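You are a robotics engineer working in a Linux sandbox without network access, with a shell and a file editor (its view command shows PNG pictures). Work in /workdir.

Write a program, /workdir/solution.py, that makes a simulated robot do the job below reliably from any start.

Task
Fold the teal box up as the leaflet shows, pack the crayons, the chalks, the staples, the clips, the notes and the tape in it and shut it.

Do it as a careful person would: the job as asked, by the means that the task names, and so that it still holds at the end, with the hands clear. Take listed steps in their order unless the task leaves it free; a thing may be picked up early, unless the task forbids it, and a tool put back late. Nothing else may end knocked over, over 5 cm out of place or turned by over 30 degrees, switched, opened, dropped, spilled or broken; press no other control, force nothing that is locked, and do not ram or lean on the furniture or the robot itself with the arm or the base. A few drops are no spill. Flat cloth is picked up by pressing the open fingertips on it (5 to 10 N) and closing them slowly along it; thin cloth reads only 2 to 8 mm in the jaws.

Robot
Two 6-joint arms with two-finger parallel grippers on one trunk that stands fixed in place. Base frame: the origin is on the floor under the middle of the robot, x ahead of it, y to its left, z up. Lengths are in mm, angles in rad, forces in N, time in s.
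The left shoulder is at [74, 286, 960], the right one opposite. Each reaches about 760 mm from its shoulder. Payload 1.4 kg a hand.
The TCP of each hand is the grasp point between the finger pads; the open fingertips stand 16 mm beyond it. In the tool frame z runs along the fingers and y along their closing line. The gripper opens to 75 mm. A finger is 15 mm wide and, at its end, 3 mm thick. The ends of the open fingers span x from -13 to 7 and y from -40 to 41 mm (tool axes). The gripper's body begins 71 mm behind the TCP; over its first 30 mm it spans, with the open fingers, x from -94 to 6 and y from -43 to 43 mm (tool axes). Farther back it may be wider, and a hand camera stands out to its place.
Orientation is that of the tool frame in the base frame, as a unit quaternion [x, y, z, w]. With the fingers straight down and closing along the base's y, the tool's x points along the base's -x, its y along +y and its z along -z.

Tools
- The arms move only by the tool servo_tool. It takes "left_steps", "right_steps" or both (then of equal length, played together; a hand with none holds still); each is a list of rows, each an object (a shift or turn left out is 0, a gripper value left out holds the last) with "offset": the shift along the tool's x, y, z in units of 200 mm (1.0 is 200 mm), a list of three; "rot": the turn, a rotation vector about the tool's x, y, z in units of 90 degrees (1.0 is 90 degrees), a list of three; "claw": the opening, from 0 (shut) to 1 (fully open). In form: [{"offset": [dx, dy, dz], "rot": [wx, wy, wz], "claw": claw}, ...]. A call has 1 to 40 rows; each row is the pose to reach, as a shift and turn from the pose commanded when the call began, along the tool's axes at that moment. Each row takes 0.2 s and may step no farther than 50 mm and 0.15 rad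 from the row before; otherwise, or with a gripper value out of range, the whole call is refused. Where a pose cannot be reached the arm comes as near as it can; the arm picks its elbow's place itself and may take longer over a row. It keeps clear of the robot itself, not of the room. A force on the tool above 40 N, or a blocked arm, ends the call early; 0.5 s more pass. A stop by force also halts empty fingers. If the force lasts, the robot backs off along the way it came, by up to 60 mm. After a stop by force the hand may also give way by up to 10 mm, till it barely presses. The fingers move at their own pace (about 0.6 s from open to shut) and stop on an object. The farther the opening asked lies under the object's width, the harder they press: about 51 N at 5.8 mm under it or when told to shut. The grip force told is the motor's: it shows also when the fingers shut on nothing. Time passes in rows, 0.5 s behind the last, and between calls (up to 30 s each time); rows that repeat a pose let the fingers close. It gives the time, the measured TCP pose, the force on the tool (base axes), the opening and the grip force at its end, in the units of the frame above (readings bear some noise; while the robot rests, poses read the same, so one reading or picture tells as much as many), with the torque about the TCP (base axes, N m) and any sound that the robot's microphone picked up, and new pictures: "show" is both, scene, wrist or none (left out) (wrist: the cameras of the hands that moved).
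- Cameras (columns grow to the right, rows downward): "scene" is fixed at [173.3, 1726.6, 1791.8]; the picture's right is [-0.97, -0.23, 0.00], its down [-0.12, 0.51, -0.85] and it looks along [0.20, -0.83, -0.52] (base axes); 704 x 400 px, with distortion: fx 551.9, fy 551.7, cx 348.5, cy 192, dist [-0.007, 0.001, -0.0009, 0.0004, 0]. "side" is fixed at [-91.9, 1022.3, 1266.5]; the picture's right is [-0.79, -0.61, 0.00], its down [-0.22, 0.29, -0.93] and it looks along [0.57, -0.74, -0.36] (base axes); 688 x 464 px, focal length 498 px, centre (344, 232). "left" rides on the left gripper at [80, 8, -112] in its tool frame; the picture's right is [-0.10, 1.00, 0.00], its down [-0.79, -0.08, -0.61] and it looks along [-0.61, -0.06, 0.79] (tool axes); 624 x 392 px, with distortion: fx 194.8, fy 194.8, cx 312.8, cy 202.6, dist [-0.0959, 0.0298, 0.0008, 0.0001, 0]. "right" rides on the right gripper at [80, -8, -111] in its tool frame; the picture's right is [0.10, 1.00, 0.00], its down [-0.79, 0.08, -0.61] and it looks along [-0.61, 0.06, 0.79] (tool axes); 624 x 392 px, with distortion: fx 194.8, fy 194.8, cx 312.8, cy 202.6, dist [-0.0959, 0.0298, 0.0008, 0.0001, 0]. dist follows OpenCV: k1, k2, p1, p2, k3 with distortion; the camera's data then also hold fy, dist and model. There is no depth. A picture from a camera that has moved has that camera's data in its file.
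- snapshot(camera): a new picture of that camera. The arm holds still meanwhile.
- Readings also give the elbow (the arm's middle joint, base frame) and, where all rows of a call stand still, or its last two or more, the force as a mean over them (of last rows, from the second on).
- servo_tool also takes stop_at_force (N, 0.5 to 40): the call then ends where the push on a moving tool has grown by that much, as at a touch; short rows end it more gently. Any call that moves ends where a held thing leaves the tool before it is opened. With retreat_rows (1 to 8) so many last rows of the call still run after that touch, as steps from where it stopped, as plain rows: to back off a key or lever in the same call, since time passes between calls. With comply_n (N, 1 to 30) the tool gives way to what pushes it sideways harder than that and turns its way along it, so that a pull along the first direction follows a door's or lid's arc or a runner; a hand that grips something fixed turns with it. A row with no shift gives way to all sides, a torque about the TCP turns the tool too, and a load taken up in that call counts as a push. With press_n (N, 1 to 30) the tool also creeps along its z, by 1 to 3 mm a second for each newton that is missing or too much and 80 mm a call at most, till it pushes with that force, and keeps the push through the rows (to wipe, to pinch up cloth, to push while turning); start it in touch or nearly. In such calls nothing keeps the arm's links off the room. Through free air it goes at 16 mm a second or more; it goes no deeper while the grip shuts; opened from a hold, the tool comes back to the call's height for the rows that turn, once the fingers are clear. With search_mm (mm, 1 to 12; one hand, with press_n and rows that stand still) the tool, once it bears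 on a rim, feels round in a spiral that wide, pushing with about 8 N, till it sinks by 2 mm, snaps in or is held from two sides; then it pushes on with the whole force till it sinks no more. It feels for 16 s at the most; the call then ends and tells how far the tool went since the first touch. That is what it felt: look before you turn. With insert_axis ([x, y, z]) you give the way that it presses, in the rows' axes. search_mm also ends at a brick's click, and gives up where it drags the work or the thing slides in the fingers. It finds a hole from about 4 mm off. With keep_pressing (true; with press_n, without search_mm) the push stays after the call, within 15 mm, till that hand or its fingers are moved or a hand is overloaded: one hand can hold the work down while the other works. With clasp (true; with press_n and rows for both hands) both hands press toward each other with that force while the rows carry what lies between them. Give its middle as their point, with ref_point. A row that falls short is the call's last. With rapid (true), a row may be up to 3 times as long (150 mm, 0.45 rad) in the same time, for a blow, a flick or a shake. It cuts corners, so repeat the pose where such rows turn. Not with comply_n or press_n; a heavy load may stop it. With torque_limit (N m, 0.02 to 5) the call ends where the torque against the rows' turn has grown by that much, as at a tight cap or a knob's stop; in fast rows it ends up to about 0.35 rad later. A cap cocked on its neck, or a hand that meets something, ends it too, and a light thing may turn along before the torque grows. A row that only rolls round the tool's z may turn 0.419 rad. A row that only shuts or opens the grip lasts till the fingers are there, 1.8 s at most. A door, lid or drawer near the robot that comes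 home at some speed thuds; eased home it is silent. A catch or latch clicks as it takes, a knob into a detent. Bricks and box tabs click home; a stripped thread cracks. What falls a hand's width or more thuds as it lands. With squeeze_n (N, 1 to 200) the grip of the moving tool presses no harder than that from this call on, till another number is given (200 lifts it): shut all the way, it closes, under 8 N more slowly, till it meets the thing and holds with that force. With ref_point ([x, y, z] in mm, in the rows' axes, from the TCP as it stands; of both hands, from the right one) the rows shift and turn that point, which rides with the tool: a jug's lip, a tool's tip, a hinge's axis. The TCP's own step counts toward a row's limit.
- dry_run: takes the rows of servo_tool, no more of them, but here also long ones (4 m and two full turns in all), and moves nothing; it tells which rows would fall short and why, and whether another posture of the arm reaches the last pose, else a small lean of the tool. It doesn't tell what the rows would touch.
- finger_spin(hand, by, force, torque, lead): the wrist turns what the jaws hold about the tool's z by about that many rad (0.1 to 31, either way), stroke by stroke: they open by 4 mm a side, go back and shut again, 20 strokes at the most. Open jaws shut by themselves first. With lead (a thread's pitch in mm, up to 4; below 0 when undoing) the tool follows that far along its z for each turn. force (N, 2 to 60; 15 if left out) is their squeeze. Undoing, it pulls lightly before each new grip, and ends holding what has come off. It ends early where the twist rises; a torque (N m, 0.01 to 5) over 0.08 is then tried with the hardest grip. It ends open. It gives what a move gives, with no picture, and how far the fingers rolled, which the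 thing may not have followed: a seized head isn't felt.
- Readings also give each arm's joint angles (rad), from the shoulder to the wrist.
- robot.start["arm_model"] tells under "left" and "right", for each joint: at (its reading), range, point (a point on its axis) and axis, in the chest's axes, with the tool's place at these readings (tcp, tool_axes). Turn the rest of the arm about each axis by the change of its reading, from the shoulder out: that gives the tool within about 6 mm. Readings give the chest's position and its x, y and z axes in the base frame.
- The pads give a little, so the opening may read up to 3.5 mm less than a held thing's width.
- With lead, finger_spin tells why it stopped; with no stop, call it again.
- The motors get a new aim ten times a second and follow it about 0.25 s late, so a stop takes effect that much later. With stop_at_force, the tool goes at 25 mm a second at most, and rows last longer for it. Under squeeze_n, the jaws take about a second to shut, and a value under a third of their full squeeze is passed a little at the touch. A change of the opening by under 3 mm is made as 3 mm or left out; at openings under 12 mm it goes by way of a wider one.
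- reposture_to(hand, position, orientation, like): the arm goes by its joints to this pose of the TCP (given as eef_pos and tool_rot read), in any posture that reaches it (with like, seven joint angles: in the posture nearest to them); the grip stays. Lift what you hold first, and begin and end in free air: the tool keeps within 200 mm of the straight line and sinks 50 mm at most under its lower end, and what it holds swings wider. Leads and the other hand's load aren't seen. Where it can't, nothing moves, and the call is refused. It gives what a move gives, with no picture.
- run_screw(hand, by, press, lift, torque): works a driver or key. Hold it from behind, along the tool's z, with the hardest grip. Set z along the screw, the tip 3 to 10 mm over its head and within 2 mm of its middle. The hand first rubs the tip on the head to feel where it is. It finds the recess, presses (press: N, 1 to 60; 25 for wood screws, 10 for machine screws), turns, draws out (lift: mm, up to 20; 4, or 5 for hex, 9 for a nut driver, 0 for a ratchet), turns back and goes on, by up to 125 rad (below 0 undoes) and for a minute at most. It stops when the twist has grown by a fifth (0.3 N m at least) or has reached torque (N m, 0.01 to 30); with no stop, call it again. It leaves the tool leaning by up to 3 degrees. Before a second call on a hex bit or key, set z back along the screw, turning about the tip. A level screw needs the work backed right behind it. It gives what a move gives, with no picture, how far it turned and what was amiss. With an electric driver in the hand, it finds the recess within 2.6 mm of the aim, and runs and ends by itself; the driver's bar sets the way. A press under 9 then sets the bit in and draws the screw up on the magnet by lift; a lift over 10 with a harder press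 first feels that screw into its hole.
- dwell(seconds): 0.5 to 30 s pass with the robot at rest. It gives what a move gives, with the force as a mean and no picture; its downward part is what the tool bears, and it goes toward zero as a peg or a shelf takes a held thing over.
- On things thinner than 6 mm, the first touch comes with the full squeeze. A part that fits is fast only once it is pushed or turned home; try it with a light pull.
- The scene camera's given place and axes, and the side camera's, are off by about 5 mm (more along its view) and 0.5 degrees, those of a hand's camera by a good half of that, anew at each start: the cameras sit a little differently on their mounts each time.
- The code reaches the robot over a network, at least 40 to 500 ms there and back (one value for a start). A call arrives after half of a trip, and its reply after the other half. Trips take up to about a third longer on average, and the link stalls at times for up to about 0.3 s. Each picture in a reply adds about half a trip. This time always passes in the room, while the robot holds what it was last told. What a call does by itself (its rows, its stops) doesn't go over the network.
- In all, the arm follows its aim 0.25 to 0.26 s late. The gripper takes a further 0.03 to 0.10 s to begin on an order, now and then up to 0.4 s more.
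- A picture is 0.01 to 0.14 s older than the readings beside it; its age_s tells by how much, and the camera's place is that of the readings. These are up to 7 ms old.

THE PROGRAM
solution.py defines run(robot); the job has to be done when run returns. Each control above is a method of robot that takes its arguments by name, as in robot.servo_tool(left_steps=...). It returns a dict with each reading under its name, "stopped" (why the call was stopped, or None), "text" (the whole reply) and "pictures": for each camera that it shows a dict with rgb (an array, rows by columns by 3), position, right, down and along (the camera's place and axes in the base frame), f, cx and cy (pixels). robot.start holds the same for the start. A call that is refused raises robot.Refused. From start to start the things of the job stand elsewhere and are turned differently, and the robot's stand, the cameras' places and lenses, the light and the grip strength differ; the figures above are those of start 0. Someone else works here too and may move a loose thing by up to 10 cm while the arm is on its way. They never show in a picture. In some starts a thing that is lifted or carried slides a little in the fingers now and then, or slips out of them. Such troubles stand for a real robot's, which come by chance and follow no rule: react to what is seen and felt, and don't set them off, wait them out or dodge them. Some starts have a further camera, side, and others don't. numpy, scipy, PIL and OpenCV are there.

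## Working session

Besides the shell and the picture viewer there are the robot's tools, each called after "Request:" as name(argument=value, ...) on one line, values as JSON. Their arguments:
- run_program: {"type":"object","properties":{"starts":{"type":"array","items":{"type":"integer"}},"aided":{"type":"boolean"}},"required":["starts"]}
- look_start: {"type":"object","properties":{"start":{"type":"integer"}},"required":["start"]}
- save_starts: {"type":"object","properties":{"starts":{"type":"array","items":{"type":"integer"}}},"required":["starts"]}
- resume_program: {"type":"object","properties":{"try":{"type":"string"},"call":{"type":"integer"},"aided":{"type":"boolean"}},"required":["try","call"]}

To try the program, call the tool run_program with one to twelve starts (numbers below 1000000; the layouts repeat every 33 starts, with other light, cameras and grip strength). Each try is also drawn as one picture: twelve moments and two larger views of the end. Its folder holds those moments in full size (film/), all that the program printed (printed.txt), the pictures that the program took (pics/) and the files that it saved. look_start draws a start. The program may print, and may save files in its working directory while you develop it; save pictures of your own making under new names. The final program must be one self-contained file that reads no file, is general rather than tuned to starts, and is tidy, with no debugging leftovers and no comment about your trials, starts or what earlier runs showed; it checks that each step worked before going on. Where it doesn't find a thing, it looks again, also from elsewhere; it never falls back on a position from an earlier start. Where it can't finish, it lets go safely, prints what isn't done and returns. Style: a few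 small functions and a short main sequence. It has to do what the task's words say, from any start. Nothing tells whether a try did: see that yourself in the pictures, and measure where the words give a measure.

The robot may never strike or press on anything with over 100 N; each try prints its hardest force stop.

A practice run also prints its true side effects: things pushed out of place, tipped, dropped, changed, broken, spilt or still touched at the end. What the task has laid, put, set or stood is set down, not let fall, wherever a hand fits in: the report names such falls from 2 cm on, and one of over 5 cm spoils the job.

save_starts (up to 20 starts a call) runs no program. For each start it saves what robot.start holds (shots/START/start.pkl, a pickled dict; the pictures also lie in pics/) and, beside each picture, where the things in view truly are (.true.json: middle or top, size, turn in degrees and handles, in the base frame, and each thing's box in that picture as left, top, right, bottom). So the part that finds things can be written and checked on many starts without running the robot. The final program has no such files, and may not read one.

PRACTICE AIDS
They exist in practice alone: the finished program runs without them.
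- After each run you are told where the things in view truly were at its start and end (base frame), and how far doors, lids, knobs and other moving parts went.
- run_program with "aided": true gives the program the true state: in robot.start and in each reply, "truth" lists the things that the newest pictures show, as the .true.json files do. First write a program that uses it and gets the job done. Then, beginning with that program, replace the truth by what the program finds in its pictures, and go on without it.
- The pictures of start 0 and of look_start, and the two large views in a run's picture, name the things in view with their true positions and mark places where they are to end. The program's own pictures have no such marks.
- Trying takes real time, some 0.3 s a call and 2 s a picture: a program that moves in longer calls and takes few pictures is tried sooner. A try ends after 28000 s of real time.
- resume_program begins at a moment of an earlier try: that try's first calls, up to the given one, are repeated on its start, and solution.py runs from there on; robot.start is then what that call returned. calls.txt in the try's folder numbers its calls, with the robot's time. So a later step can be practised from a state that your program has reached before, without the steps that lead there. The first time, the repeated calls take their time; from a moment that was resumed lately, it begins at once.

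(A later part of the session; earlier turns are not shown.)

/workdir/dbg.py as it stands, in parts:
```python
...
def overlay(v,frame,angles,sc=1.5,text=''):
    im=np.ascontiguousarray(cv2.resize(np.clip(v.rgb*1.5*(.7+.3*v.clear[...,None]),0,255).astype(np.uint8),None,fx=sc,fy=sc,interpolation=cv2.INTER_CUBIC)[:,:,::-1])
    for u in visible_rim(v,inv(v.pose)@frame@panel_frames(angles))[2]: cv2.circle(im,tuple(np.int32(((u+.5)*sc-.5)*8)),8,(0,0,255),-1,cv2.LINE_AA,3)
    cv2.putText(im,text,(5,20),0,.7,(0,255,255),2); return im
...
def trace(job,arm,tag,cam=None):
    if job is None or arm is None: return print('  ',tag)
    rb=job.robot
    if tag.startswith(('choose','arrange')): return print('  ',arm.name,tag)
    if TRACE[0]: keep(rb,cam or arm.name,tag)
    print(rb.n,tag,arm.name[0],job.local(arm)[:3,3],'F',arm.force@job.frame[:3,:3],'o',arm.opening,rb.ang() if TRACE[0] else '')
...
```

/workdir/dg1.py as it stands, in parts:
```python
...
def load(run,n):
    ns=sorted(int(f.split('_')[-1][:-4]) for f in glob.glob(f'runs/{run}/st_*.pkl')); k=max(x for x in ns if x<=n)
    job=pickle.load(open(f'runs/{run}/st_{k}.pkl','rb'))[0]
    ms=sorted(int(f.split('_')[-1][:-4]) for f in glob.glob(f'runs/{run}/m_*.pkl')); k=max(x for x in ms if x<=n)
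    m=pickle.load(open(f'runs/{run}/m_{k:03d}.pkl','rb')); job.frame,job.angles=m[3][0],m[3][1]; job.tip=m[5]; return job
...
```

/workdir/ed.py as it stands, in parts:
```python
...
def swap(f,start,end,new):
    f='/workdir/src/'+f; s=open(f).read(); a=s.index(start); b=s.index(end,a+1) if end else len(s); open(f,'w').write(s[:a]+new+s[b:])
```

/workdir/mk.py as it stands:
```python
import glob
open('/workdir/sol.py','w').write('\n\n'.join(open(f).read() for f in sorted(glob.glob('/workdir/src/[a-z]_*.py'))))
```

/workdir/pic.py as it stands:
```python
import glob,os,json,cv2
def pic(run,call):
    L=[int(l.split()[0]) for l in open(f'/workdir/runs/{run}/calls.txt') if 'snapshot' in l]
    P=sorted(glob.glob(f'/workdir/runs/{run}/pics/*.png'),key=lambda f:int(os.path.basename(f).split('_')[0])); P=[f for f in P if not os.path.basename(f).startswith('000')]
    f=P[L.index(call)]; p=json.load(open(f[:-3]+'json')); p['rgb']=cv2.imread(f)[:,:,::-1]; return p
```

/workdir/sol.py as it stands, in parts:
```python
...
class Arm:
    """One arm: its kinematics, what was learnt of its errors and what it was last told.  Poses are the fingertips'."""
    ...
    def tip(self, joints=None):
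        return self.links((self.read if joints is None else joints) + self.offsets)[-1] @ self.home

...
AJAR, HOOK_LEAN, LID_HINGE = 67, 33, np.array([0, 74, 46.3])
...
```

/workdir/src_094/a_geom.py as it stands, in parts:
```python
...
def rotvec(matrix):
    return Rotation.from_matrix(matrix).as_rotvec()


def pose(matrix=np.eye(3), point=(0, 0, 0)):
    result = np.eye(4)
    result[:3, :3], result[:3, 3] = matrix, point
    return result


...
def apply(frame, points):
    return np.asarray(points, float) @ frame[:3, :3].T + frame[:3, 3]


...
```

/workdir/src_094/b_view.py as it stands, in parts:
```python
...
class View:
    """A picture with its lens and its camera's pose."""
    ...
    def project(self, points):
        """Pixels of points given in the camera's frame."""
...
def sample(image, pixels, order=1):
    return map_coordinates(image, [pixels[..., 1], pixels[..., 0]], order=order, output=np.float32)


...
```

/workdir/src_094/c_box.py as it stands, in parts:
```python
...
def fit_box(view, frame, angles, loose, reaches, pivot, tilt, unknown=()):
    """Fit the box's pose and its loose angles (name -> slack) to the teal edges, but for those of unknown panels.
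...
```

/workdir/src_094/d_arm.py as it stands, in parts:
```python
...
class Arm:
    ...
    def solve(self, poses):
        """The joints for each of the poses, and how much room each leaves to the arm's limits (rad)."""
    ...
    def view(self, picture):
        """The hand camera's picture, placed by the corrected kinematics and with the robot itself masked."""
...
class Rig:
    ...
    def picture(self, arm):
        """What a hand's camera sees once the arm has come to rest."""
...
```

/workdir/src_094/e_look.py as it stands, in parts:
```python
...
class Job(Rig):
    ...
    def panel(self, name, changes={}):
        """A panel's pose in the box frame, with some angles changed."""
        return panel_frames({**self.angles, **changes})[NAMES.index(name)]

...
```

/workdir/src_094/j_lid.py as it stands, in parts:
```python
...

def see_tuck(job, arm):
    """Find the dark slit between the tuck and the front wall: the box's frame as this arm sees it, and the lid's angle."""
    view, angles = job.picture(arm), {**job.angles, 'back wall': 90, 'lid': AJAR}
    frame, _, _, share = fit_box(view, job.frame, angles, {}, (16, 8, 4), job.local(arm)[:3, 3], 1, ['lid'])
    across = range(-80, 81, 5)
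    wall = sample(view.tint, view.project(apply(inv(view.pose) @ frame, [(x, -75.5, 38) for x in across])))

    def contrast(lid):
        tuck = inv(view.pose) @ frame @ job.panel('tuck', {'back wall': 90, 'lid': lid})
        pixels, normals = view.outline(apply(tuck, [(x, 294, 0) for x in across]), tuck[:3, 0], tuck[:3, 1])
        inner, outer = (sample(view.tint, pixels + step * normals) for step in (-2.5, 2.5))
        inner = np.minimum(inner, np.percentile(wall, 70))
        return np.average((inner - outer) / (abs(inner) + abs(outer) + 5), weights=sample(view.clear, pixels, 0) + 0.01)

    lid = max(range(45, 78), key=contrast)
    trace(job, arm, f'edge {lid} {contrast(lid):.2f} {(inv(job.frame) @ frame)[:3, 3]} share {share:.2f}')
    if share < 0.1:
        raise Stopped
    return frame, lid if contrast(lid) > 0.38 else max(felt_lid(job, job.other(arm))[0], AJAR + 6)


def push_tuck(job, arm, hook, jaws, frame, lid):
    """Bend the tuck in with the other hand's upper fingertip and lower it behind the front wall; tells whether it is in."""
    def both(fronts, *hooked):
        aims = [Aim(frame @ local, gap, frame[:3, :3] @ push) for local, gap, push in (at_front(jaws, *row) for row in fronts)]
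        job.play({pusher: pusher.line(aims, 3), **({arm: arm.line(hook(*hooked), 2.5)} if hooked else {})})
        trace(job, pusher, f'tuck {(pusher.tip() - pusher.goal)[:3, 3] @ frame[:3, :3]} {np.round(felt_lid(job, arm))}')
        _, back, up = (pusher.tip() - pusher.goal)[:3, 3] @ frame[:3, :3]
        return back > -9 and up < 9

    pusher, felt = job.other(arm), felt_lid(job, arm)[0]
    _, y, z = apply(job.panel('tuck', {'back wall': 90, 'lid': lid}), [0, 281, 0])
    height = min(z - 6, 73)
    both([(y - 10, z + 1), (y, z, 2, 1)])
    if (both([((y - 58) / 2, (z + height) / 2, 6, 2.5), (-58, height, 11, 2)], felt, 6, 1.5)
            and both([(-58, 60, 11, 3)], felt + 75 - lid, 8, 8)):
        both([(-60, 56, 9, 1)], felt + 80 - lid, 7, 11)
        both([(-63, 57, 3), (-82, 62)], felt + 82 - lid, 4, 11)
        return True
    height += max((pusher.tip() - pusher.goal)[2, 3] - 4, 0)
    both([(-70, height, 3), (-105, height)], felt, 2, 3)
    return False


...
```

```bash
cd /workdir; cat > t_tuck.py <<'E'
from dbg import *
from pic import pic
import glob,re,copy
sol.trace=lambda j,a,t,*k: print('   ->',t,end='')
def cases(pat):
  for run in sorted(glob.glob(f'runs/{pat}')):
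    L=[l for l in open(run+'/log.txt')]
    E=[(int(l.split()[0]),l) for l in L if re.match(r'\d+ edge',l)]
    sts=sorted(int(re.search(r'st_(\d+)',f)[1]) for f in glob.glob(run+'/st_*.pkl'))
    for n,l in E:
        job=pickle.load(open(f'{run}/st_{max(s for s in sts if s<n)}.pkl','rb'))[0]
        ms=sorted(int(re.search(r'm_(\d+)',f)[1]) for f in glob.glob(run+'/m_*.pkl')); m=pickle.load(open(f'{run}/m_{max(s for s in ms if s<n):03d}.pkl','rb')); job.frame=m[3][0]
        arm=job.right if ' r [' in l else job.left; p=pic(run.split('/')[1],n-1)
        raw=copy.deepcopy(arm); raw.offsets=np.zeros(6); st=pickle.load(open('shots/1/start.pkl','rb'))
        a0=Arm(st,arm.name); tip=View(p).pose@inv(a0.mount); arm.read=raw.solve(tip[None])[0][0]; arm.opening=44.7
        job.picture=lambda a: a.view(p)
        yield run,n,l,job,arm,m
if __name__=='__main__':
  ims=[]
  for run,n,l,job,arm,m in cases(sys.argv[1]):
        print(run[5:],n,l.split('[')[0],re.search(r'lid:\d+',l)[0],l.split('box')[1].strip(),'was',np.round(m[4]['teal box']['centre'][:2]),end='')
        try:
            fr,lid=see_tuck(job,arm); print('    ',lid)
            if f'{run[14:]}@{n}' in sys.argv: ims.append(overlay(job.picture(arm),fr,{**job.angles,'back wall':90,'lid':lid},2,f'{run[14:]}@{n}'))
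        except Stopped: print('    stopped')
  if ims: cv2.imwrite('v/a.png',np.vstack(ims))
E
export OMP_NUM_THREADS=1 OPENBLAS_NUM_THREADS=1; python3 t_tuck.py '094_start[13]*' 33@1139 12@807 2>&1 | cut -c1-200 | head -50
```

```text
094_start12 807 807 edge 65 0.78  lid:61 334,165,741 -10 t0 was [334. 165.]   -> edge 65 0.76 [ 5.7 -9.7  2.9] share 0.27     65
094_start12 820 820 edge 48 0.75  lid:61 332,159,741 -9 t0 was [334. 165.]   -> edge 63 0.71 [  1.3 -11.9   0.1] share 0.22     63
094_start12 825 825 edge 49 0.70  lid:71 332,159,741 -9 t0 was [334. 165.]   -> edge 75 0.66 [  2.  -14.3   2. ] share 0.26     75
094_start12 830 830 edge 48 0.71  lid:74 332,159,741 -9 t0 was [334. 165.]   -> edge 48 0.36 [  0.3 -10.6  -0.4] share 0.20     73
094_start12 835 835 edge 47 0.72  lid:74 332,159,741 -9 t0 was [334. 165.]   -> edge 47 0.30 [  0.6 -10.   -1.4] share 0.24     73
094_start12 840 840 edge 47 0.72  lid:74 332,159,741 -9 t0 was [334. 165.]   -> edge 47 0.33 [  0.9 -10.7  -1. ] share 0.26     73
094_start12 845 845 edge 47 0.71  lid:74 332,159,741 -9 t0 was [334. 165.]   -> edge 48 0.34 [  0.4 -10.8  -0.7] share 0.26     73
094_start12 880 880 edge 73 0.78  lid:70 332,159,741 -9 t0 was [332. 159.]   -> edge 73 0.78 [2.5 0.2 3.5] share 0.26     73
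094_start12 885 885 edge 48 0.75  lid:66 332,159,741 -9 t0 was [332. 159.]   -> edge 62 0.71 [ 0.3  5.8 -0.5] share 0.21     62
094_start12 890 890 edge 48 0.72  lid:80 332,159,741 -9 t0 was [332. 159.]   -> edge 49 0.42 [ 1.   4.1 -0.2] share 0.24     49
094_start12 895 895 edge 49 0.75  lid:81 332,158,741 -9 t0 was [332. 159.]   -> edge 49 0.39 [1.  3.8 0.3] share 0.20     49
094_start12 900 900 edge 48 0.71  lid:81 332,158,741 -9 t0 was [332. 159.]   -> edge 48 0.34 [ 0.8  4.  -0.2] share 0.17     73
094_start12 905 905 edge 48 0.74  lid:81 332,158,741 -9 t0 was [332. 159.]   -> edge 48 0.39 [ 0.3  4.9 -0.4] share 0.22     48
094_start12 910 910 edge 49 0.71  lid:81 332,158,741 -9 t0 was [332. 159.]   -> edge 49 0.38 [1.5 2.  1.2] share 0.21     73
094_start12 945 945 edge 56 0.72  lid:55 332,160,741 -9 t0 was [333. 160.]   -> edge 56 0.74 [-0.8  7.1 -3.4] share 0.31     56
094_start12 950 950 edge 56 0.77  lid:56 332,159,741 -9 t0 was [333. 160.]   -> edge 56 0.73 [-0.8  5.5 -3.5] share 0.28     56
094_start12 955 955 edge 51 0.75  lid:63 332,158,741 -9 t0 was [333. 160.]   -> edge 65 0.68 [ 0.7 -0.4  0.6] share 0.23     65
094_start12 960 960 edge 65 0.75  lid:63 331,157,741 -9 t0 was [333. 160.]   -> edge 65 0.74 [-0.6  0.9 -1.1] share 0.25     65
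094_start12 1072 1072 edge 57 0.82  lid:70 331,160,741 -8 t0 was [331. 160.]   -> edge 57 0.82 [ 0.9  2.7 -0.8] share 0.21     57
094_start12 1077 1077 edge 68 0.78  lid:76 331,160,741 -8 t0 was [331. 160.]   -> edge 68 0.70 [ 1.4 -0.3  2.5] share 0.22     68
094_start12 1210 1210 edge 46 0.56  lid:60 334,159,741 -4 t0 was [334. 159.]   -> edge 45 0.51 [ 1.5  2.9 -3.2] share 0.25     45
094_start12 1215 1215 edge 55 0.83  lid:63 334,158,741 -4 t0 was [334. 159.]   -> edge 55 0.82 [ 1.4  1.8 -2.8] share 0.24     55
094_start12 1220 1220 edge 57 0.78  lid:63 334,158,741 -4 t0 was [334. 159.]   -> edge 56 0.83 [ 1.4 -0.6 -0.7] share 0.19     56
094_start12 1225 1225 edge 55 0.80  lid:63 334,158,741 -4 t0 was [334. 159.]   -> edge 56 0.83 [ 1.4 -0.2 -1.6] share 0.24     56
094_start12 1230 1230 edge 56 0.82  lid:63 333,157,741 -4 t0 was [334. 159.]   -> edge 56 0.83 [ 1.2 -1.2 -0.6] share 0.21     56
094_start12 1235 1235 edge 55 0.83  lid:63 333,157,741 -4 t0 was [334. 159.]   -> edge 55 0.83 [ 0.8  1.1 -2.8] share 0.24     55
094_start12 1240 1240 edge 55 0.82  lid:63 333,157,741 -4 t0 was [334. 159.]   -> edge 56 0.79 [ 0.3  0.3 -1.8] share 0.22     56
094_start12 1326 1326 edge 72 0.16  lid:61 333,156,741 -4 t0 was [333. 157.]   -> edge 47 0.53 [1.  0.4 0. ] share 0.17     47
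094_start12 1331 1331 edge 71 0.17  lid:64 333,156,741 -4 t0 was [333. 157.]   -> edge 46 0.56 [ 1.5  1.5 -1.8] share 0.25     46
094_start12 1336 1336 edge 71 0.16  lid:63 333,156,741 -4 t0 was [333. 157.]   -> edge 72 0.09 [ 1.3  2.5 -2.2] share 0.28     73
094_start12 1341 1341 edge 56 0.13  lid:61 333,156,741 -4 t0 was [333. 157.]   -> edge 61 0.12 [ 1.7  1.2 -1.8] share 0.30     73
094_start12 1346 1346 edge 56 0.14  lid:61 333,156,741 -4 t0 was [333. 157.]   -> edge 61 0.12 [ 1.   3.3 -2.5] share 0.32     73
094_start12 1351 1351 edge 56 0.13  lid:61 333,156,741 -4 t0 was [333. 157.]   -> edge 61 0.12 [ 1.5  1.7 -2. ] share 0.30     73
094_start12 1356 1356 edge 56 0.15  lid:61 333,156,741 -4 t0 was [333. 157.]   -> edge 61 0.14 [ 1.   2.8 -2.4] share 0.31     73
094_start31 800 800 edge 58 0.66  lid:77 351,-2,741 -6 t0 was [351.  -2.]   -> edge 58 0.54 [-1.3  4.4  0.2] share 0.29     58
094_start31 805 805 edge 57 0.53  lid:77 350,-10,741 -6 t0 was [351.  -2.]   -> edge 57 0.53 [ 0.2 -1.9 -0.8] share 0.25     57
094_start31 810 810 edge 61 0.41  lid:81 350,-13,741 -7 t0 was [351.  -2.]   -> edge 62 0.52 [ 0.1 -5.7 -0.4] share 0.24     62
094_start31 821 821 edge 55 0.64  lid:73 351,-15,741 -7 t0 was [351.  -2.]   -> edge 56 0.62 [-1.  -6.1 -0.5] share 0.23     56
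094_start31 826 826 edge 55 0.56  lid:74 350,-16,741 -7 t0 was [351.  -2.]   -> edge 56 0.70 [-0.4 -6.3 -0.7] share 0.26     56
094_start31 831 831 edge 62 0.55  lid:81 350,-18,741 -7 t0 was [351.  -2.]   -> edge 62 0.59 [-1.1 -8.  -0.7] share 0.23     62
094_start31 906 906 edge 59 0.70  lid:84 392,-38,741 2 t0 was [392. -39.]   -> edge 59 0.61 [ 0.9  6.8 -0.3] share 0.28     59
094_start31 911 911 edge 62 0.63  lid:86 392,-39,741 2 t0 was [392. -39.]   -> edge 62 0.64 [0.8 5.9 0.5] share 0.22     62
094_start31 922 922 edge 64 0.51  lid:80 393,-30,741 1 t0 was [392. -39.]   -> edge 64 0.59 [ 1.  11.9  2. ] share 0.25     64
094_start31 996 996 edge 49 0.74  lid:61 394,-30,741 0 t0 was [393. -24.]   -> edge 50 0.70 [3.  1.7 1.8] share 0.27     50
094_start31 1001 1001 edge 55 0.54  lid:65 397,-50,741 -1 t0 was [393. -24.]   -> edge 55 0.73 [  5.6 -16.6   0.7] share 0.20     55
094_start31 1006 1006 edge 56 0.59  lid:65 397,-50,741 -1 t0 was [393. -24.]   -> edge 57 0.74 [  6.3 -19.1   2.7] share 0.19     57
094_start31 1011 1011 edge 56 0.65  lid:65 397,-50,741 -1 t0 was [393. -24.]   -> edge 56 0.61 [  4.4 -16.6   1. ] share 0.16     56
094_start31 1016 1016 edge 56 0.71  lid:65 397,-50,741 -1 t0 was [393. -24.]   -> edge 56 0.63 [  5.3 -16.8   0.8] share 0.20     56
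094_start31 1021 1021 edge 56 0.67  lid:65 397,-50,741 -1 t0 was [393. -24.]   -> edge 57 0.64 [  5.7 -17.4   1.4] share 0.16     57
094_start31 1026 1026 edge 56 0.75  lid:65 397,-50,741 -1 t0 was [393. -24.]   -> edge 56 0.66 [  5.  -15.9   0.5] share 0.19     56
```

View /workdir/v/a.png

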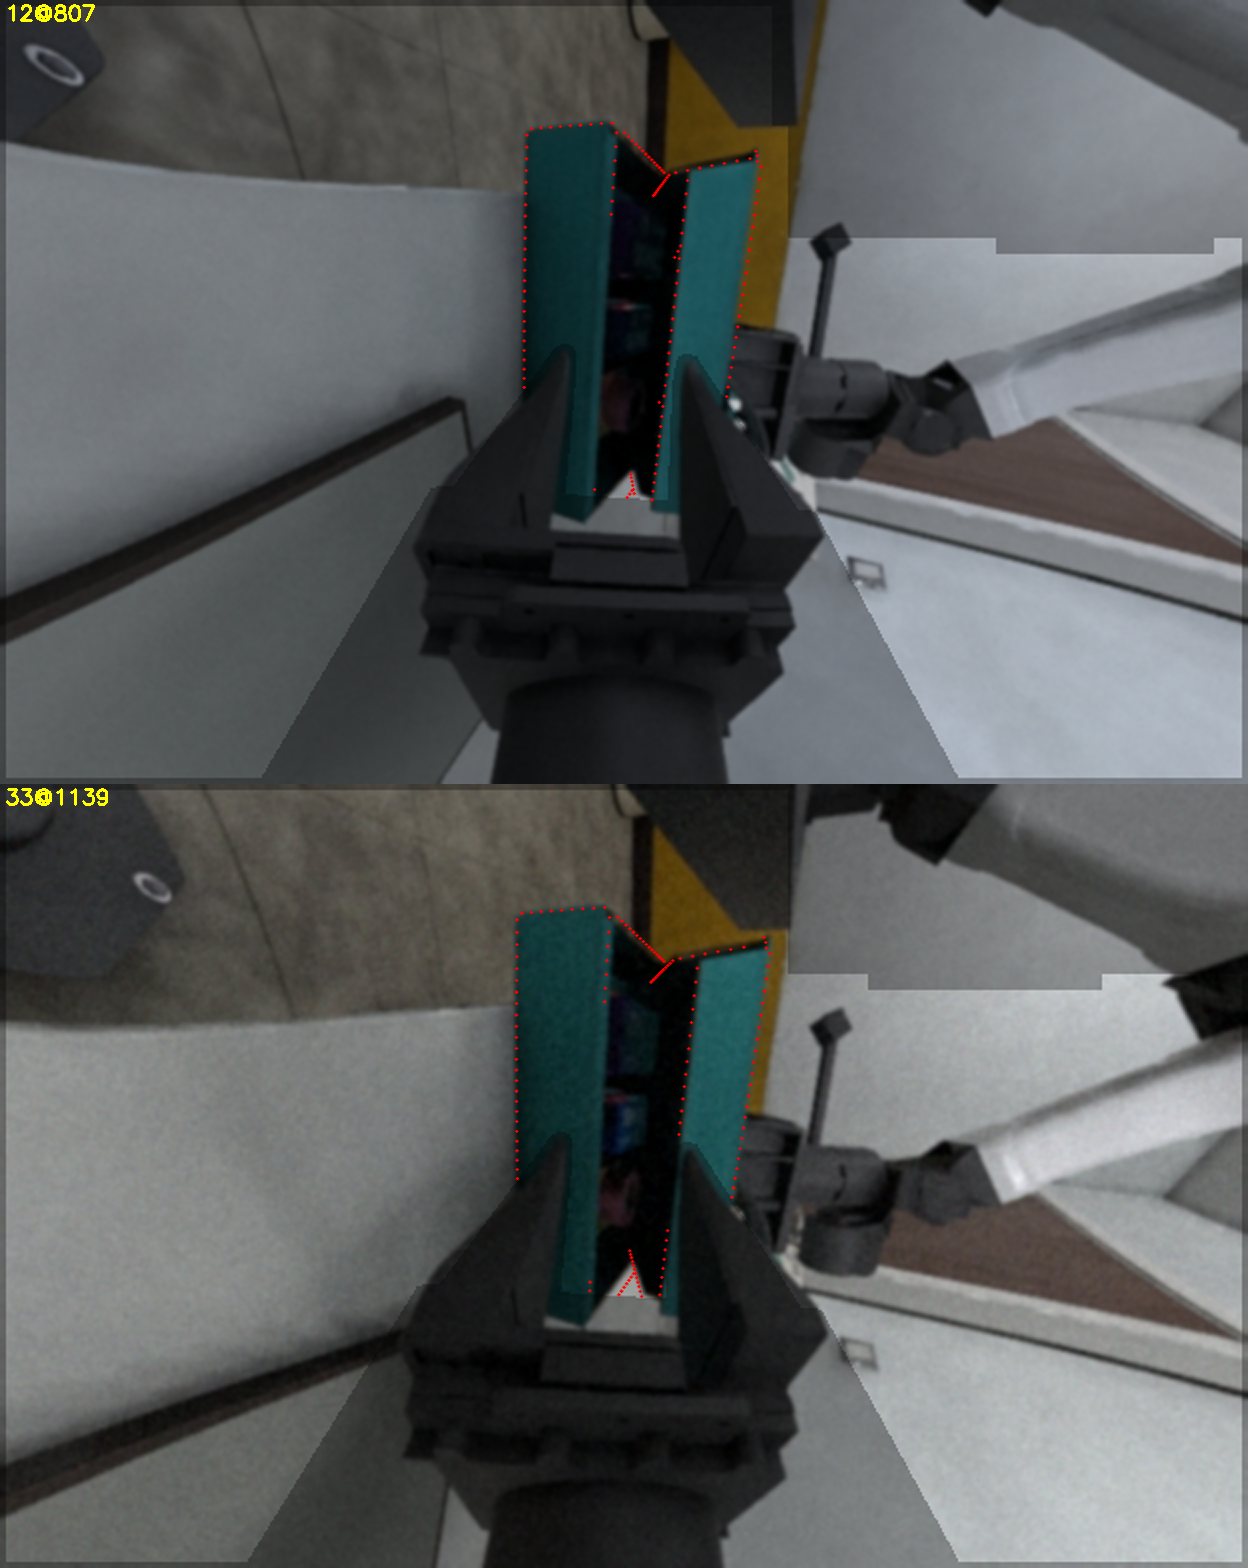

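```bash
cd /workdir; python3 - <<'E'
import cv2,numpy as np,glob
rows=[]
for run,ns in (('094_start12',(809,811,813)),('094_start33',(1141,1143,1145)),('094_start25',(757,759,761))):
    ims=[]
    for n in ns:
        f=glob.glob(f'runs/{run}/k_{n}_*.jpg')[0]; im=cv2.imread(f)[70:250,220:400]; im=np.clip(im*1.6,0,255).astype(np.uint8)
        im=cv2.resize(im,None,fx=2.5,fy=2.5,interpolation=cv2.INTER_CUBIC); cv2.putText(im,f'{run[9:]} {n}',(5,20),0,.7,(0,255,255),2); ims.append(im)
    rows.append(np.hstack(ims))
cv2.imwrite('v/a.png',np.vstack(rows))
E
for s in 12 33 25; do awk '/#### [0-9]+ shut_lid/{f=1} f' runs/094_start$s/log.txt | grep " see" | head -2 | cut -c1-60; done
```

```text
789 seer ok 0.89/0.02 d[-2.2  0.1 -2.4] fw:90 wt:90 iw:90 bw
796 seel ok 0.86/0.05 d[ 0.2 -2.9  0.9] fw:90 wt:90 iw:90 bw
1121 seer ok 0.92/0.02 d[-0.6  2.  -6.4] fw:90 wt:90 iw:90 b
1128 seel ok 0.87/0.03 d[-0.6  2.8  5. ] fw:90 wt:90 iw:90 b
737 seer ok 0.88/0.03 d[ 3.4 -2.7 -5.3] fw:90 wt:90 iw:90 bw
744 seel ok 0.81/0.03 d[-2.2 -3.2  7.3] fw:90 wt:90 iw:90 bw
```

View /workdir/v/a.png

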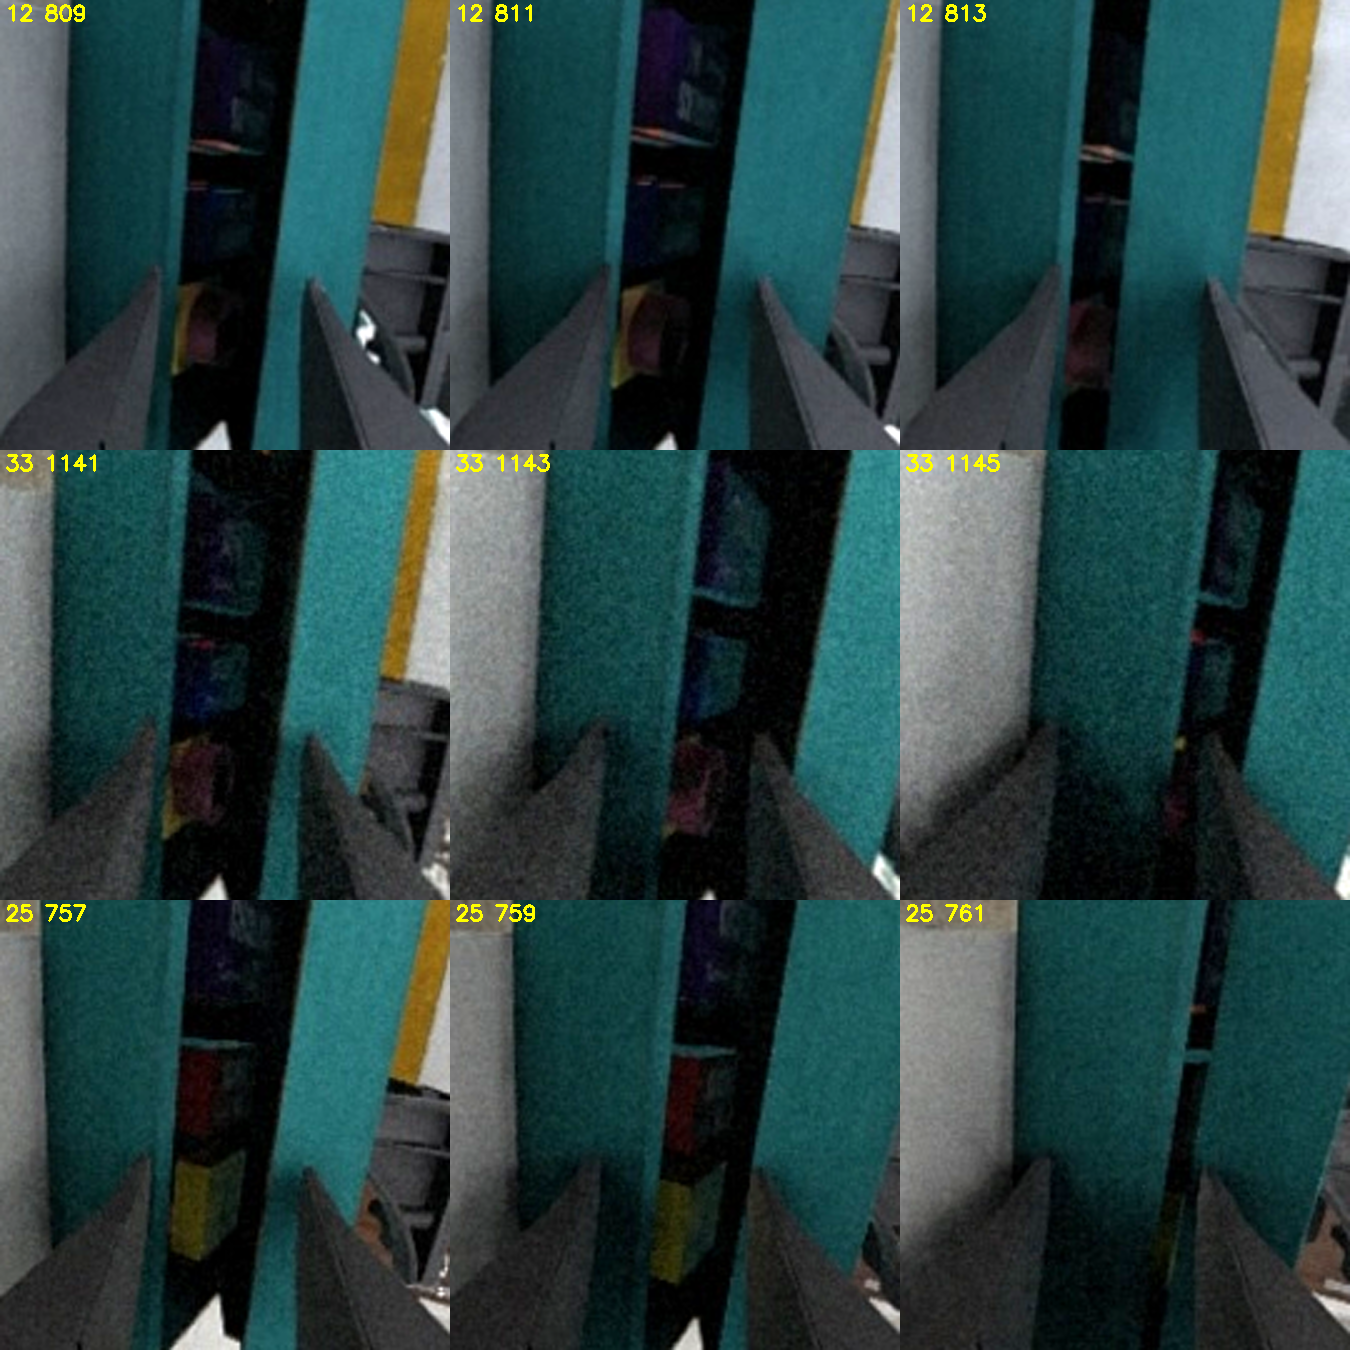

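```bash
cd /workdir; export OMP_NUM_THREADS=1 OPENBLAS_NUM_THREADS=1; cat > t_bias.py <<'E'
from t_tuck import *
seen=set()
for run,n,l,job,arm,m in cases('09[34]_start*'):
    ms=sorted(int(re.search(r'm_(\d+)',f)[1]) for f in glob.glob(run+'/m_*.pkl')); ms=[s for s in ms if s<n]
    if (run,ms[-1]) in seen: continue
    seen.add((run,ms[-1])); h=pickle.load(open(f'{run}/m_{ms[-2]:03d}.pkl','rb')); hf=h[3][0]
    c=np.array(re.search(r'box (-?\d+),(-?\d+)',l).groups(),float); mv=(c-h[4]['teal box']['centre'][:2])@hf[:2,:2]
    v=job.picture(arm); ang={**job.angles,'back wall':90,'lid':67}; out=[]
    for tilt,a in ((1,ang),(0.2,ang),(1,{**ang,'wall top':80,'inner wall':100})):
        fr,_,sp,sh=fit_box(v,hf,a,{},(16,8,4),(inv(hf)@arm.tip())[:3,3],tilt,['lid'])
        out.append(apply(inv(hf)@fr,[0,-75,48])-[0,-75,48]-np.r_[mv,0])
    print(run[5:],n,re.search(r'lid:\d+',l)[0],'moved',mv.round(),*out,'tilt',np.degrees(np.arcsin((inv(hf)@arm.tip())[0,2])).round())
E
python3 t_bias.py
```

```text
093_start20 932 lid:68 moved [0. 0.] [-0.9 -2.3  0.5] [-1.  -2.   0.2] [-0.8 -2.5  0.7] tilt 1.0
093_start28 957 lid:69 moved [0. 0.] [-0.7 -2.4  3.2] [-1.3  0.9  0.5] [-0.7 -2.6  3.4] tilt 0.0
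093_start33 1189 lid:64 moved [0. 0.] [-0.3 -3.1  1.4] [-0.2 -2.3  0.3] [-0.2 -3.2  1.5] tilt 1.0
093_start34 987 lid:63 moved [1. 1.] [-1.8  0.9  0.2] [-1.6  1.1  0.1] [-1.6  0.1  0.7] tilt -9.0
093_start37 891 lid:71 moved [-0. -1.] [-1.2 -5.7  1.3] [-1.5 -4.6  0.2] [-1.2 -5.9  1.4] tilt 0.0
093_start42 1029 lid:64 moved [0. 1.] [-1.9 -5.9  4.5] [-2.5 -1.3  0.5] [-1.9 -5.8  4.4] tilt 1.0
093_start42 1100 lid:68 moved [-1.  0.] [-2.1 -2.8  2.5] [-2.5 -0.7  0.5] [-2.  -3.1  2.6] tilt -0.0
093_start47 1021 lid:74 moved [-0. -2.] [ 0.4 -4.4  0. ] [ 0.5 -4.2 -0. ] [ 0.4 -4.1 -0.2] tilt 1.0
093_start47 1092 lid:70 moved [0. 1.] [ 0.6 -2.6 -0.1] [ 0.6 -2.7 -0.1] [ 0.7 -2.9  0. ] tilt 0.0
093_start47 1161 lid:74 moved [0. 1.] [-0. -1. -0.] [-0. -1. -0.] [-0. -1. -0.] tilt 0.0
094_start12 807 lid:61 moved [-1.  4.] [-1.5  3.  -0.4] [-0.9  1.7 -0.1] [-1.7  3.  -0.6] tilt -20.0
094_start12 880 lid:70 moved [-0.  1.] [-0.2 -1.2  1.2] [-0.5  0.4  0. ] [ 0.  -1.9  1.8] tilt -20.0
094_start12 945 lid:55 moved [-0.  2.] [-2.1  2.2 -1.6] [-0.4 -0.1 -0.5] [-2.1  2.2 -1.6] tilt -20.0
094_start12 1072 lid:70 moved [0. 6.] [ 1.1 -0.2 -0.3] [ 1.6 -0.3 -0. ] [ 1.1 -0.2 -0.3] tilt -21.0
094_start12 1210 lid:60 moved [2. 4.] [-0.   0.4 -1.7] [ 0.8 -1.9 -0.4] [ 0.2 -1.2 -1. ] tilt -11.0
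094_start12 1326 lid:61 moved [0. 0.] [-2.7  2.6 -1.5] [-1.7  0.8 -0.3] [-2.8  2.4 -1.5] tilt -10.0
094_start24 880 lid:65 moved [0. 5.] [-0.5  1.2 -1.3] [ 0.2 -0.1 -0.4] [-0.6  1.6 -1.6] tilt -11.0
094_start24 945 lid:60 moved [0. 0.] [-0.7 -2.2 -1.7] [-0.4 -3.9 -0.4] [-0.7 -2.3 -1.6] tilt 0.0
094_start24 1013 lid:77 moved [-0.  1.] [-0.1 -6.7  1.5] [-0.3 -5.4  0.2] [-0.  -6.9  1.7] tilt -0.0
094_start25 755 lid:61 moved [ 0. -2.] [-1.2 -1.4 -0.4] [-0.8 -1.8 -0.2] [-1.  -1.7  0. ] tilt -10.0
094_start31 800 lid:77 moved [-0.  1.] [-0.   0.8  1. ] [-0.3  1.6  0. ] [-0.   0.8  1. ] tilt -0.0
094_start31 906 lid:84 moved [0. 1.] [-2.6  3.3 -1.1] [-1.7  1.9 -0.2] [-2.6  3.2 -1. ] tilt -0.0
094_start31 996 lid:61 moved [ 1. -4.] [-2.  -0.   1.4] [-2.5  1.3  0.5] [-2.1 -0.   1.4] tilt 0.0
094_start31 1064 lid:62 moved [ 1. -3.] [-3.7  1.7  0.8] [-4.3  2.7  0. ] [-3.4  1.3  1. ] tilt 0.0
094_start31 1132 lid:61 moved [ 0. -4.] [-4.   3.8  0.4] [-3.5  4.2  0.2] [-4.   3.8  0.4] tilt -0.0
094_start33 1139 lid:60 moved [1. 2.] [-1.7  2.7 -1.7] [-0.1  0.2 -0.2] [-1.7  2.5 -1.6] tilt -20.0
094_start33 1207 lid:63 moved [-0.  1.] [-4.1  4.4 -2.5] [-1.9  1.2 -0.2] [-4.   4.2 -2.3] tilt -20.0
094_start33 1287 lid:75 moved [-0.  1.] [-4.9  4.5 -2. ] [-3.1  2.9 -0.1] [-2.5 -0.7  2.1] tilt -20.0
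094_start33 1349 lid:69 moved [-0.  1.] [-3.6 -5.1  2.3] [-4.7 -2.2  0.1] [-3.6 -5.1  2.3] tilt -20.0
094_start33 1431 lid:60 moved [  1. -27.] [-1.4 27.   0. ] [-1.4 27.   0. ] [-1.4 27.   0. ] tilt -10.0
094_start33 1485 lid:69 moved [1. 1.] [-7.7 -0.4 -0.9] [-6.9 -1.7 -0.1] [-7.7 -0.4 -0.9] tilt -19.0
094_start50 809 lid:77 moved [0. 0.] [-4.2 -0.2 -0.5] [-4.  -0.8 -0.3] [-4.1 -0.7 -0.2] tilt -0.0
094_start50 897 lid:108 moved [-0.  1.] [-22.5 -14.1   1.6] [-19.8 -12.5   0.1] [-22.5 -14.1   1.6] tilt 20.0
094_start50 962 lid:110 moved [-1.  0.] [-3.2 -2.9  1.4] [-0.4 -1.3  0. ] [-4.8 -3.9  2.2] tilt 20.0
094_start50 1032 lid:113 moved [0. 1.] [-0.4 -0.9  0. ] [-0.4 -0.9  0. ] [-0.4 -0.9  0. ] tilt 10.0
094_start50 1077 lid:113 moved [-1.  1.] [-19.4 -10.1   1.4] [-18.4  -8.3   0.1] [-16.1  -9.1   0.2] tilt 11.0
094_start63 1187 lid:78 moved [ 1. -4.] [-3.8  1.8 -1.1] [-1.5  0.1 -0.1] [-3.6  1.6 -0.9] tilt -10.0
094_start63 1252 lid:67 moved [1. 0.] [-6.9  3.2 -2.1] [-5.   0.8 -0.5] [-6.6  2.5 -1.7] tilt -10.0
094_start63 1333 lid:64 moved [ -0. -11.] [-5.7  2.2 -0. ] [-4.2  1.4  0.4] [-5.7  2.2 -0.1] tilt -10.0
094_start63 1398 lid:77 moved [1. 2.] [-4.8  3.  -0.4] [-4.4  2.4 -0.1] [-4.8  3.1 -0.4] tilt -8.0
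094_start7 822 lid:70 moved [-0. -2.] [-1.   1.3  1.2] [-1.3  2.6  0. ] [-1.   1.3  1.2] tilt -20.0
094_start7 888 lid:72 moved [0. 2.] [-2.5  7.6 -2.2] [-0.6  3.9 -0. ] [-1.7  5.1 -0.7] tilt -20.0
094_start7 953 lid:72 moved [0. 3.] [-1.4  8.1 -2.1] [ 0.1  4.9 -0.2] [0.3 4.1 0.6] tilt -21.0
```

```bash
cd /workdir; export OMP_NUM_THREADS=1 OPENBLAS_NUM_THREADS=1; cat > t_bias2.py <<'E'
from t_tuck import *
seen=set()
for run,n,l,job,arm,m in cases('094_start[123][235]'):
    ms=sorted(int(re.search(r'm_(\d+)',f)[1]) for f in glob.glob(run+'/m_*.pkl')); ms=[s for s in ms if s<n]
    if run in seen: continue
    seen.add(run); h=pickle.load(open(f'{run}/m_{ms[-2]:03d}.pkl','rb')); hf=h[3][0]
    v=job.picture(arm); ang={**job.angles,'back wall':90,'lid':67}
    print(run,ms[-2:],'truth',h[4]['teal box']['centre'],m[4]['teal box']['centre'],l.split('box')[1].strip())
    print(' holder',hf[:3,3],np.degrees(rotvec(hf[:3,:3])),'hook',job.frame[:3,3],np.degrees(rotvec(job.frame[:3,:3])))
    for f0 in (hf,job.frame):
        fr,_,sp,sh=fit_box(v,f0,ang,{},(16,8,4),(inv(f0)@arm.tip())[:3,3],1,['lid']); print('  fit',fr[:3,3],np.degrees(rotvec(fr[:3,:3])),sp,round(sh,2))
E
python3 t_bias2.py
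```

```text
runs/094_start12 [789, 796] truth [334.0, 161.0, 741.0] [334.0, 165.0, 741.0] 334,165,741 -10 t0
 holder [334.2 171.  739.2] [ 0.5 -0.3 -8.7] hook [332.5 166.8 747.9] [-1.1  0.5 -8.9]
  fit [332.6 178.2 738.7] [ 0.4 -0.6 -8. ] [1.  0.9 2.  3.7 5.9 3.8] 0.24
  fit [336.7 156.3 751. ] [-1.1  0.4 -7.7] [1.  0.9 2.  3.1 4.5 2.5] 0.27
runs/094_start25 [737, 744] truth [355.0, 114.0, 741.0] [355.0, 114.0, 741.0] 355,112,741 -5 t0
 holder [354.  111.3 736.5] [-0.2  0.  -5.8] hook [351.1 107.8 745.9] [-0.7  0.6 -5.8]
  fit [353.5 107.9 735.9] [-0.4 -0.3 -6.3] [1.  0.8 1.4 2.9 1.9 1.6] 0.25
  fit [352.1 101.4 742.2] [-1.   0.6 -3.2] [1.  0.8 1.5 2.5 2.9 1.9] 0.18
runs/094_start33 [1121, 1128] truth [323.0, 65.0, 741.0] [324.0, 67.0, 741.0] 324,67,741 -10 t0
 holder [330.   55.7 734.5] [  0.   -0.2 -12.7] hook [326.2  58.8 741.5] [ -0.2   1.3 -13.1]
  fit [331.4  60.1 732.5] [ -0.3  -0.6 -13.6] [0.9 0.8 1.5 2.8 4.8 3.3] 0.3
  fit [331.6  45.9 742.1] [ -0.4   1.  -11.5] [1.  0.9 1.6 3.1 5.  3.3] 0.25
```

```bash
cd /workdir; python3 - <<'E'
import cv2,numpy as np,glob
from pic import pic
ims=[]
for run,n,t in (('094_start12',829,'out 74'),('094_start12',899,'out 81'),('094_start33',1149,'out 72 lf43'),('094_start25',765,'in 83'),('093_start34',997,'in 83'),('093_start28',967,'in 93'),('093_start20',940,'out 78'),('093_start37',906,'in 93')):
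    im=pic(run,n)['rgb'][:,:,::-1][20:270,220:380]; im=np.clip(im*2.2,0,255).astype(np.uint8)
    im=cv2.resize(im,None,fx=2.2,fy=2.2,interpolation=cv2.INTER_CUBIC); cv2.putText(im,f'{run[9:]} {t}',(5,20),0,.7,(0,255,255),2); ims.append(im)
cv2.imwrite('v/a.png',np.vstack([np.hstack(ims[:4]),np.hstack(ims[4:])]))
E
```

```text
(no output)
```

View /workdir/v/a.png

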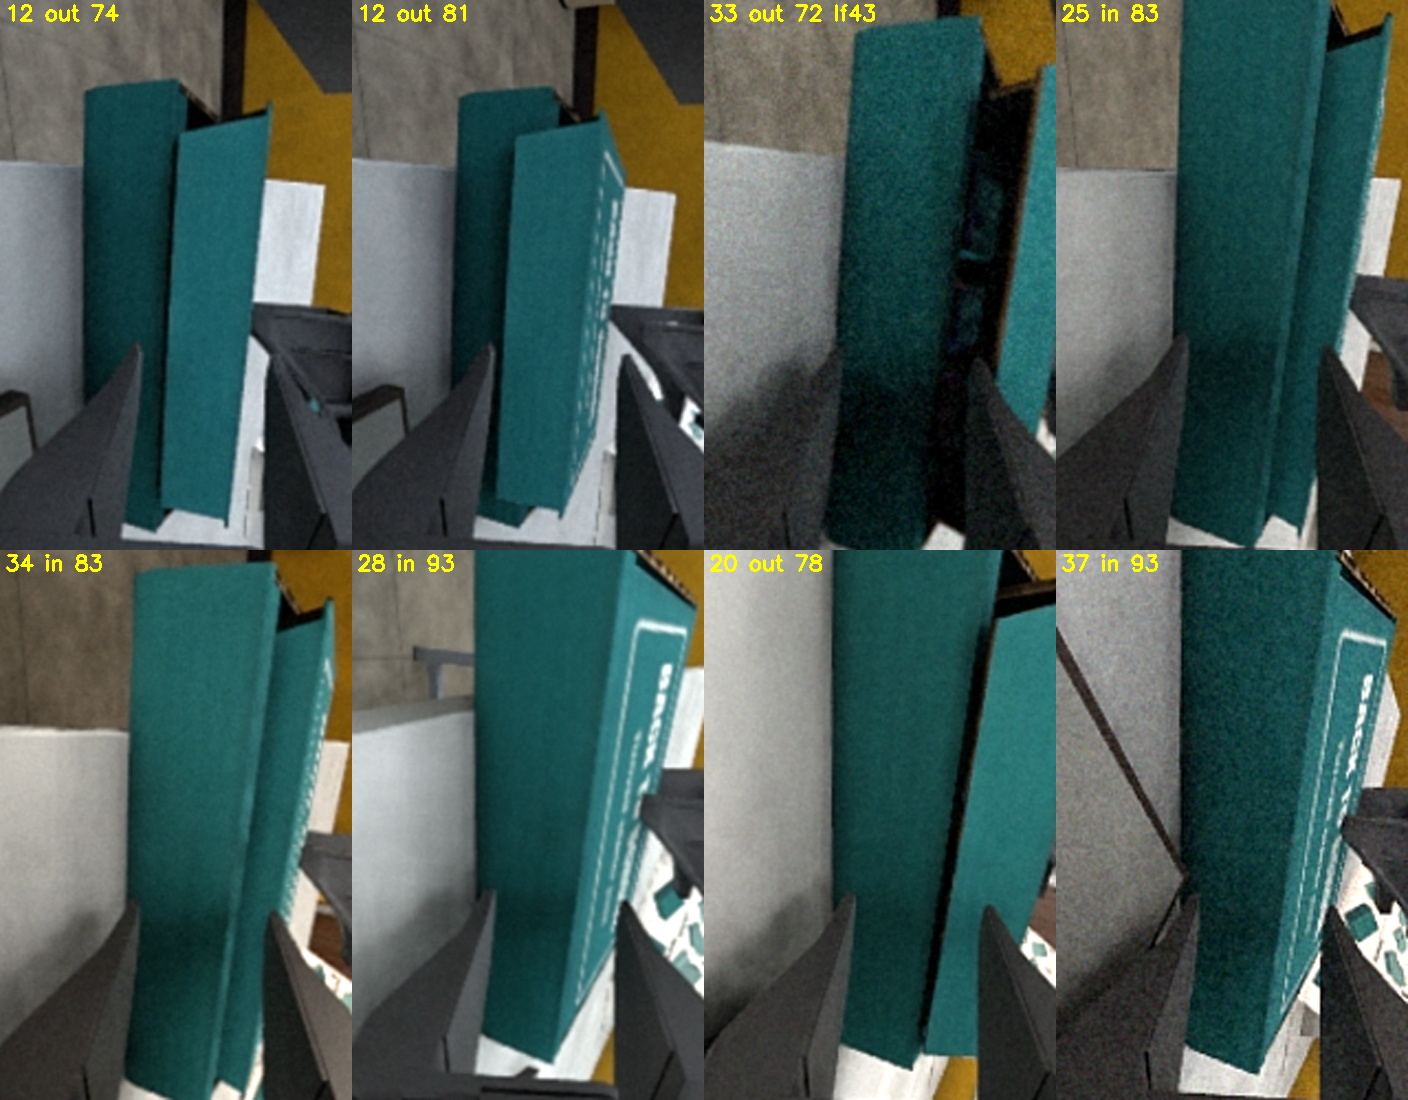

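```bash
cd /workdir; export OMP_NUM_THREADS=1 OPENBLAS_NUM_THREADS=1; cat > /tmp/e.py <<'E'
from ed import *
swap('j_lid','def see_tuck','def push_tuck','''def see_tuck(job, arm, frame):
    """The box's frame as this arm sees it, and the lid's angle by the dark line under the tuck; none shows once it is in."""
    def along(image, spots):
        pixels = view.project(apply(inv(view.pose) @ frame, spots[:, None] + np.outer(range(-80, 81, 5), X)))
        return np.ma.masked_where(sample(view.clear, pixels, 0) == 0, sample(image, pixels))

    view, angles = job.picture(arm), {**job.angles, 'back wall': 90, 'lid': AJAR}
    frame, _, _, share = fit_box(view, frame, angles, {}, (16, 8, 4), (inv(frame) @ arm.tip())[:3, 3], 0.3, ['lid'])
    if share < 0.1:
        raise Stopped
    wall, lids = np.array([(0, -75.5, z) for z in range(14, 59)]), np.arange(45, 84)
    green, teal = along(view.rgb[..., 1], wall), np.percentile(along(view.tint, wall).compressed(), 70)
    edges = np.array([apply(job.panel('tuck', {'back wall': 90, 'lid': lid}), [0, 294, 0]) for lid in lids])
    above, below = np.minimum(along(view.tint, edges + 2 * Z), teal), along(view.tint, edges - 2 * Z)
    lid = lids[((above - below) / (abs(above) + abs(below) + 5)).mean(1).argmax()]
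    darkest = np.ma.median(green.min(0) / np.ma.median(green, 0))
    trace(job, arm, f'edge {lid} dark {darkest:.2f} share {share:.2f}')
    return frame, lid if darkest < 0.6 else None


''')
E
cat ed.py; python3 /tmp/e.py; python3 mk.py; cat > t_edge.py <<'E'
from dbg import *
from pic import pic
import glob,re,copy
OUT=[]
sol.trace=lambda j,a,t,*k: OUT.append(t)
st=pickle.load(open('shots/1/start.pkl','rb'))
for run in sorted(glob.glob(f'runs/{sys.argv[1]}')):
    L=[l for l in open(run+'/log.txt')]
    E=[(int(l.split()[0])-('edge' in l),l) for l in L if re.match(r'\d+ edge',l) or re.match(r'\d+ tuck \[',l) and float(re.findall(r'\[(.*?)\]',l)[2].split()[1])<-88.5 and float(re.findall(r'\[(.*?)\]',l)[2].split()[2])<50]
    sts=sorted(int(re.search(r'st_(\d+)',f)[1]) for f in glob.glob(run+'/st_*.pkl')); res=[]
    for n,l in E:
        job=pickle.load(open(f'{run}/st_{max(s for s in sts if s<n)}.pkl','rb'))[0]
        ms=sorted(int(re.search(r'm_(\d+)',f)[1]) for f in glob.glob(run+'/m_*.pkl')); ms=[s for s in ms if s<n]; hf=pickle.load(open(f'{run}/m_{ms[-2]:03d}.pkl','rb'))[3][0]
        arm=job.right if ' r [' in l else job.left; p=pic(run.split('/')[1],n)
        raw=copy.deepcopy(arm); raw.offsets=np.zeros(6)
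        a0=Arm(st,arm.name); tip=View(p).pose@inv(a0.mount); arm.read=raw.solve(tip[None])[0][0]; arm.opening=44.7
        job.picture=lambda a: a.view(p); A=dict(x.split(':') for x in l.split() if ':' in x)
        try: see_tuck(job,arm,hf); o=OUT[-1].split(); res.append(f"{'' if 'edge' in l else '*'}{A.get('bw')}/{A.get('lid')}/{A.get('lf')}>{o[1]},{o[3]}")
        except Stopped: res.append('stop')
    print(run[5:],*res[:14])
E
python3 t_edge.py '09[34]_start*'
```

```text
def sub(f,a,b,n=1):
    f='/workdir/src/'+f; s=open(f).read(); assert s.count(a)>=1,(f,a); assert n==0 or s.count(a)==1,('many',a); open(f,'w').write(s.replace(a,b))
def swap(f,start,end,new):
    f='/workdir/src/'+f; s=open(f).read(); a=s.index(start); b=s.index(end,a+1) if end else len(s); open(f,'w').write(s[:a]+new+s[b:])
093_start12Traceback (most recent call last):
  File "/tmp/e.py", line 2, in <module>
    swap('j_lid','def see_tuck','def push_tuck','''def see_tuck(job, arm, frame):
    ~~~~^^^^^^^^^^^^^^^^^^^^^^^^^^^^^^^^^^^^^^^^^^^^^^^^^^^^^^^^^^^^^^^^^^^^^^^^^
        """The box's frame as this arm sees it, and the lid's angle by the dark line under the tuck; none shows once it is in."""
        ^^^^^^^^^^^^^^^^^^^^^^^^^^^^^^^^^^^^^^^^^^^^^^^^^^^^^^^^^^^^^^^^^^^^^^^^^^^^^^^^^^^^^^^^^^^^^^^^^^^^^^^^^^^^^^^^^^^^^^^^^
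    ...<17 lines>...
    
    
    ''')
    ^^^^
  File "/workdir/ed.py", line 4, in swap
    f='/workdir/src/'+f; s=open(f).read(); a=s.index(start); b=s.index(end,a+1) if end else len(s); open(f,'w').write(s[:a]+new+s[b:])
                           ~~~~^^^
FileNotFoundError: [Errno 2] No such file or directory: '/workdir/src/j_lid'
Traceback (most recent call last):
  File "/workdir/t_edge.py", line 18, in <module>
    try: see_tuck(job,arm,hf); o=OUT[-1].split(); res.append(f"{'' if 'edge' in l else '*'}{A.get('bw')}/{A.get('lid')}/{A.get('lf')}>{o[1]},{o[3]}")
         ~~~~~~~~^^^^^^^^^^^^
TypeError: see_tuck() takes 2 positional arguments but 3 were given
```

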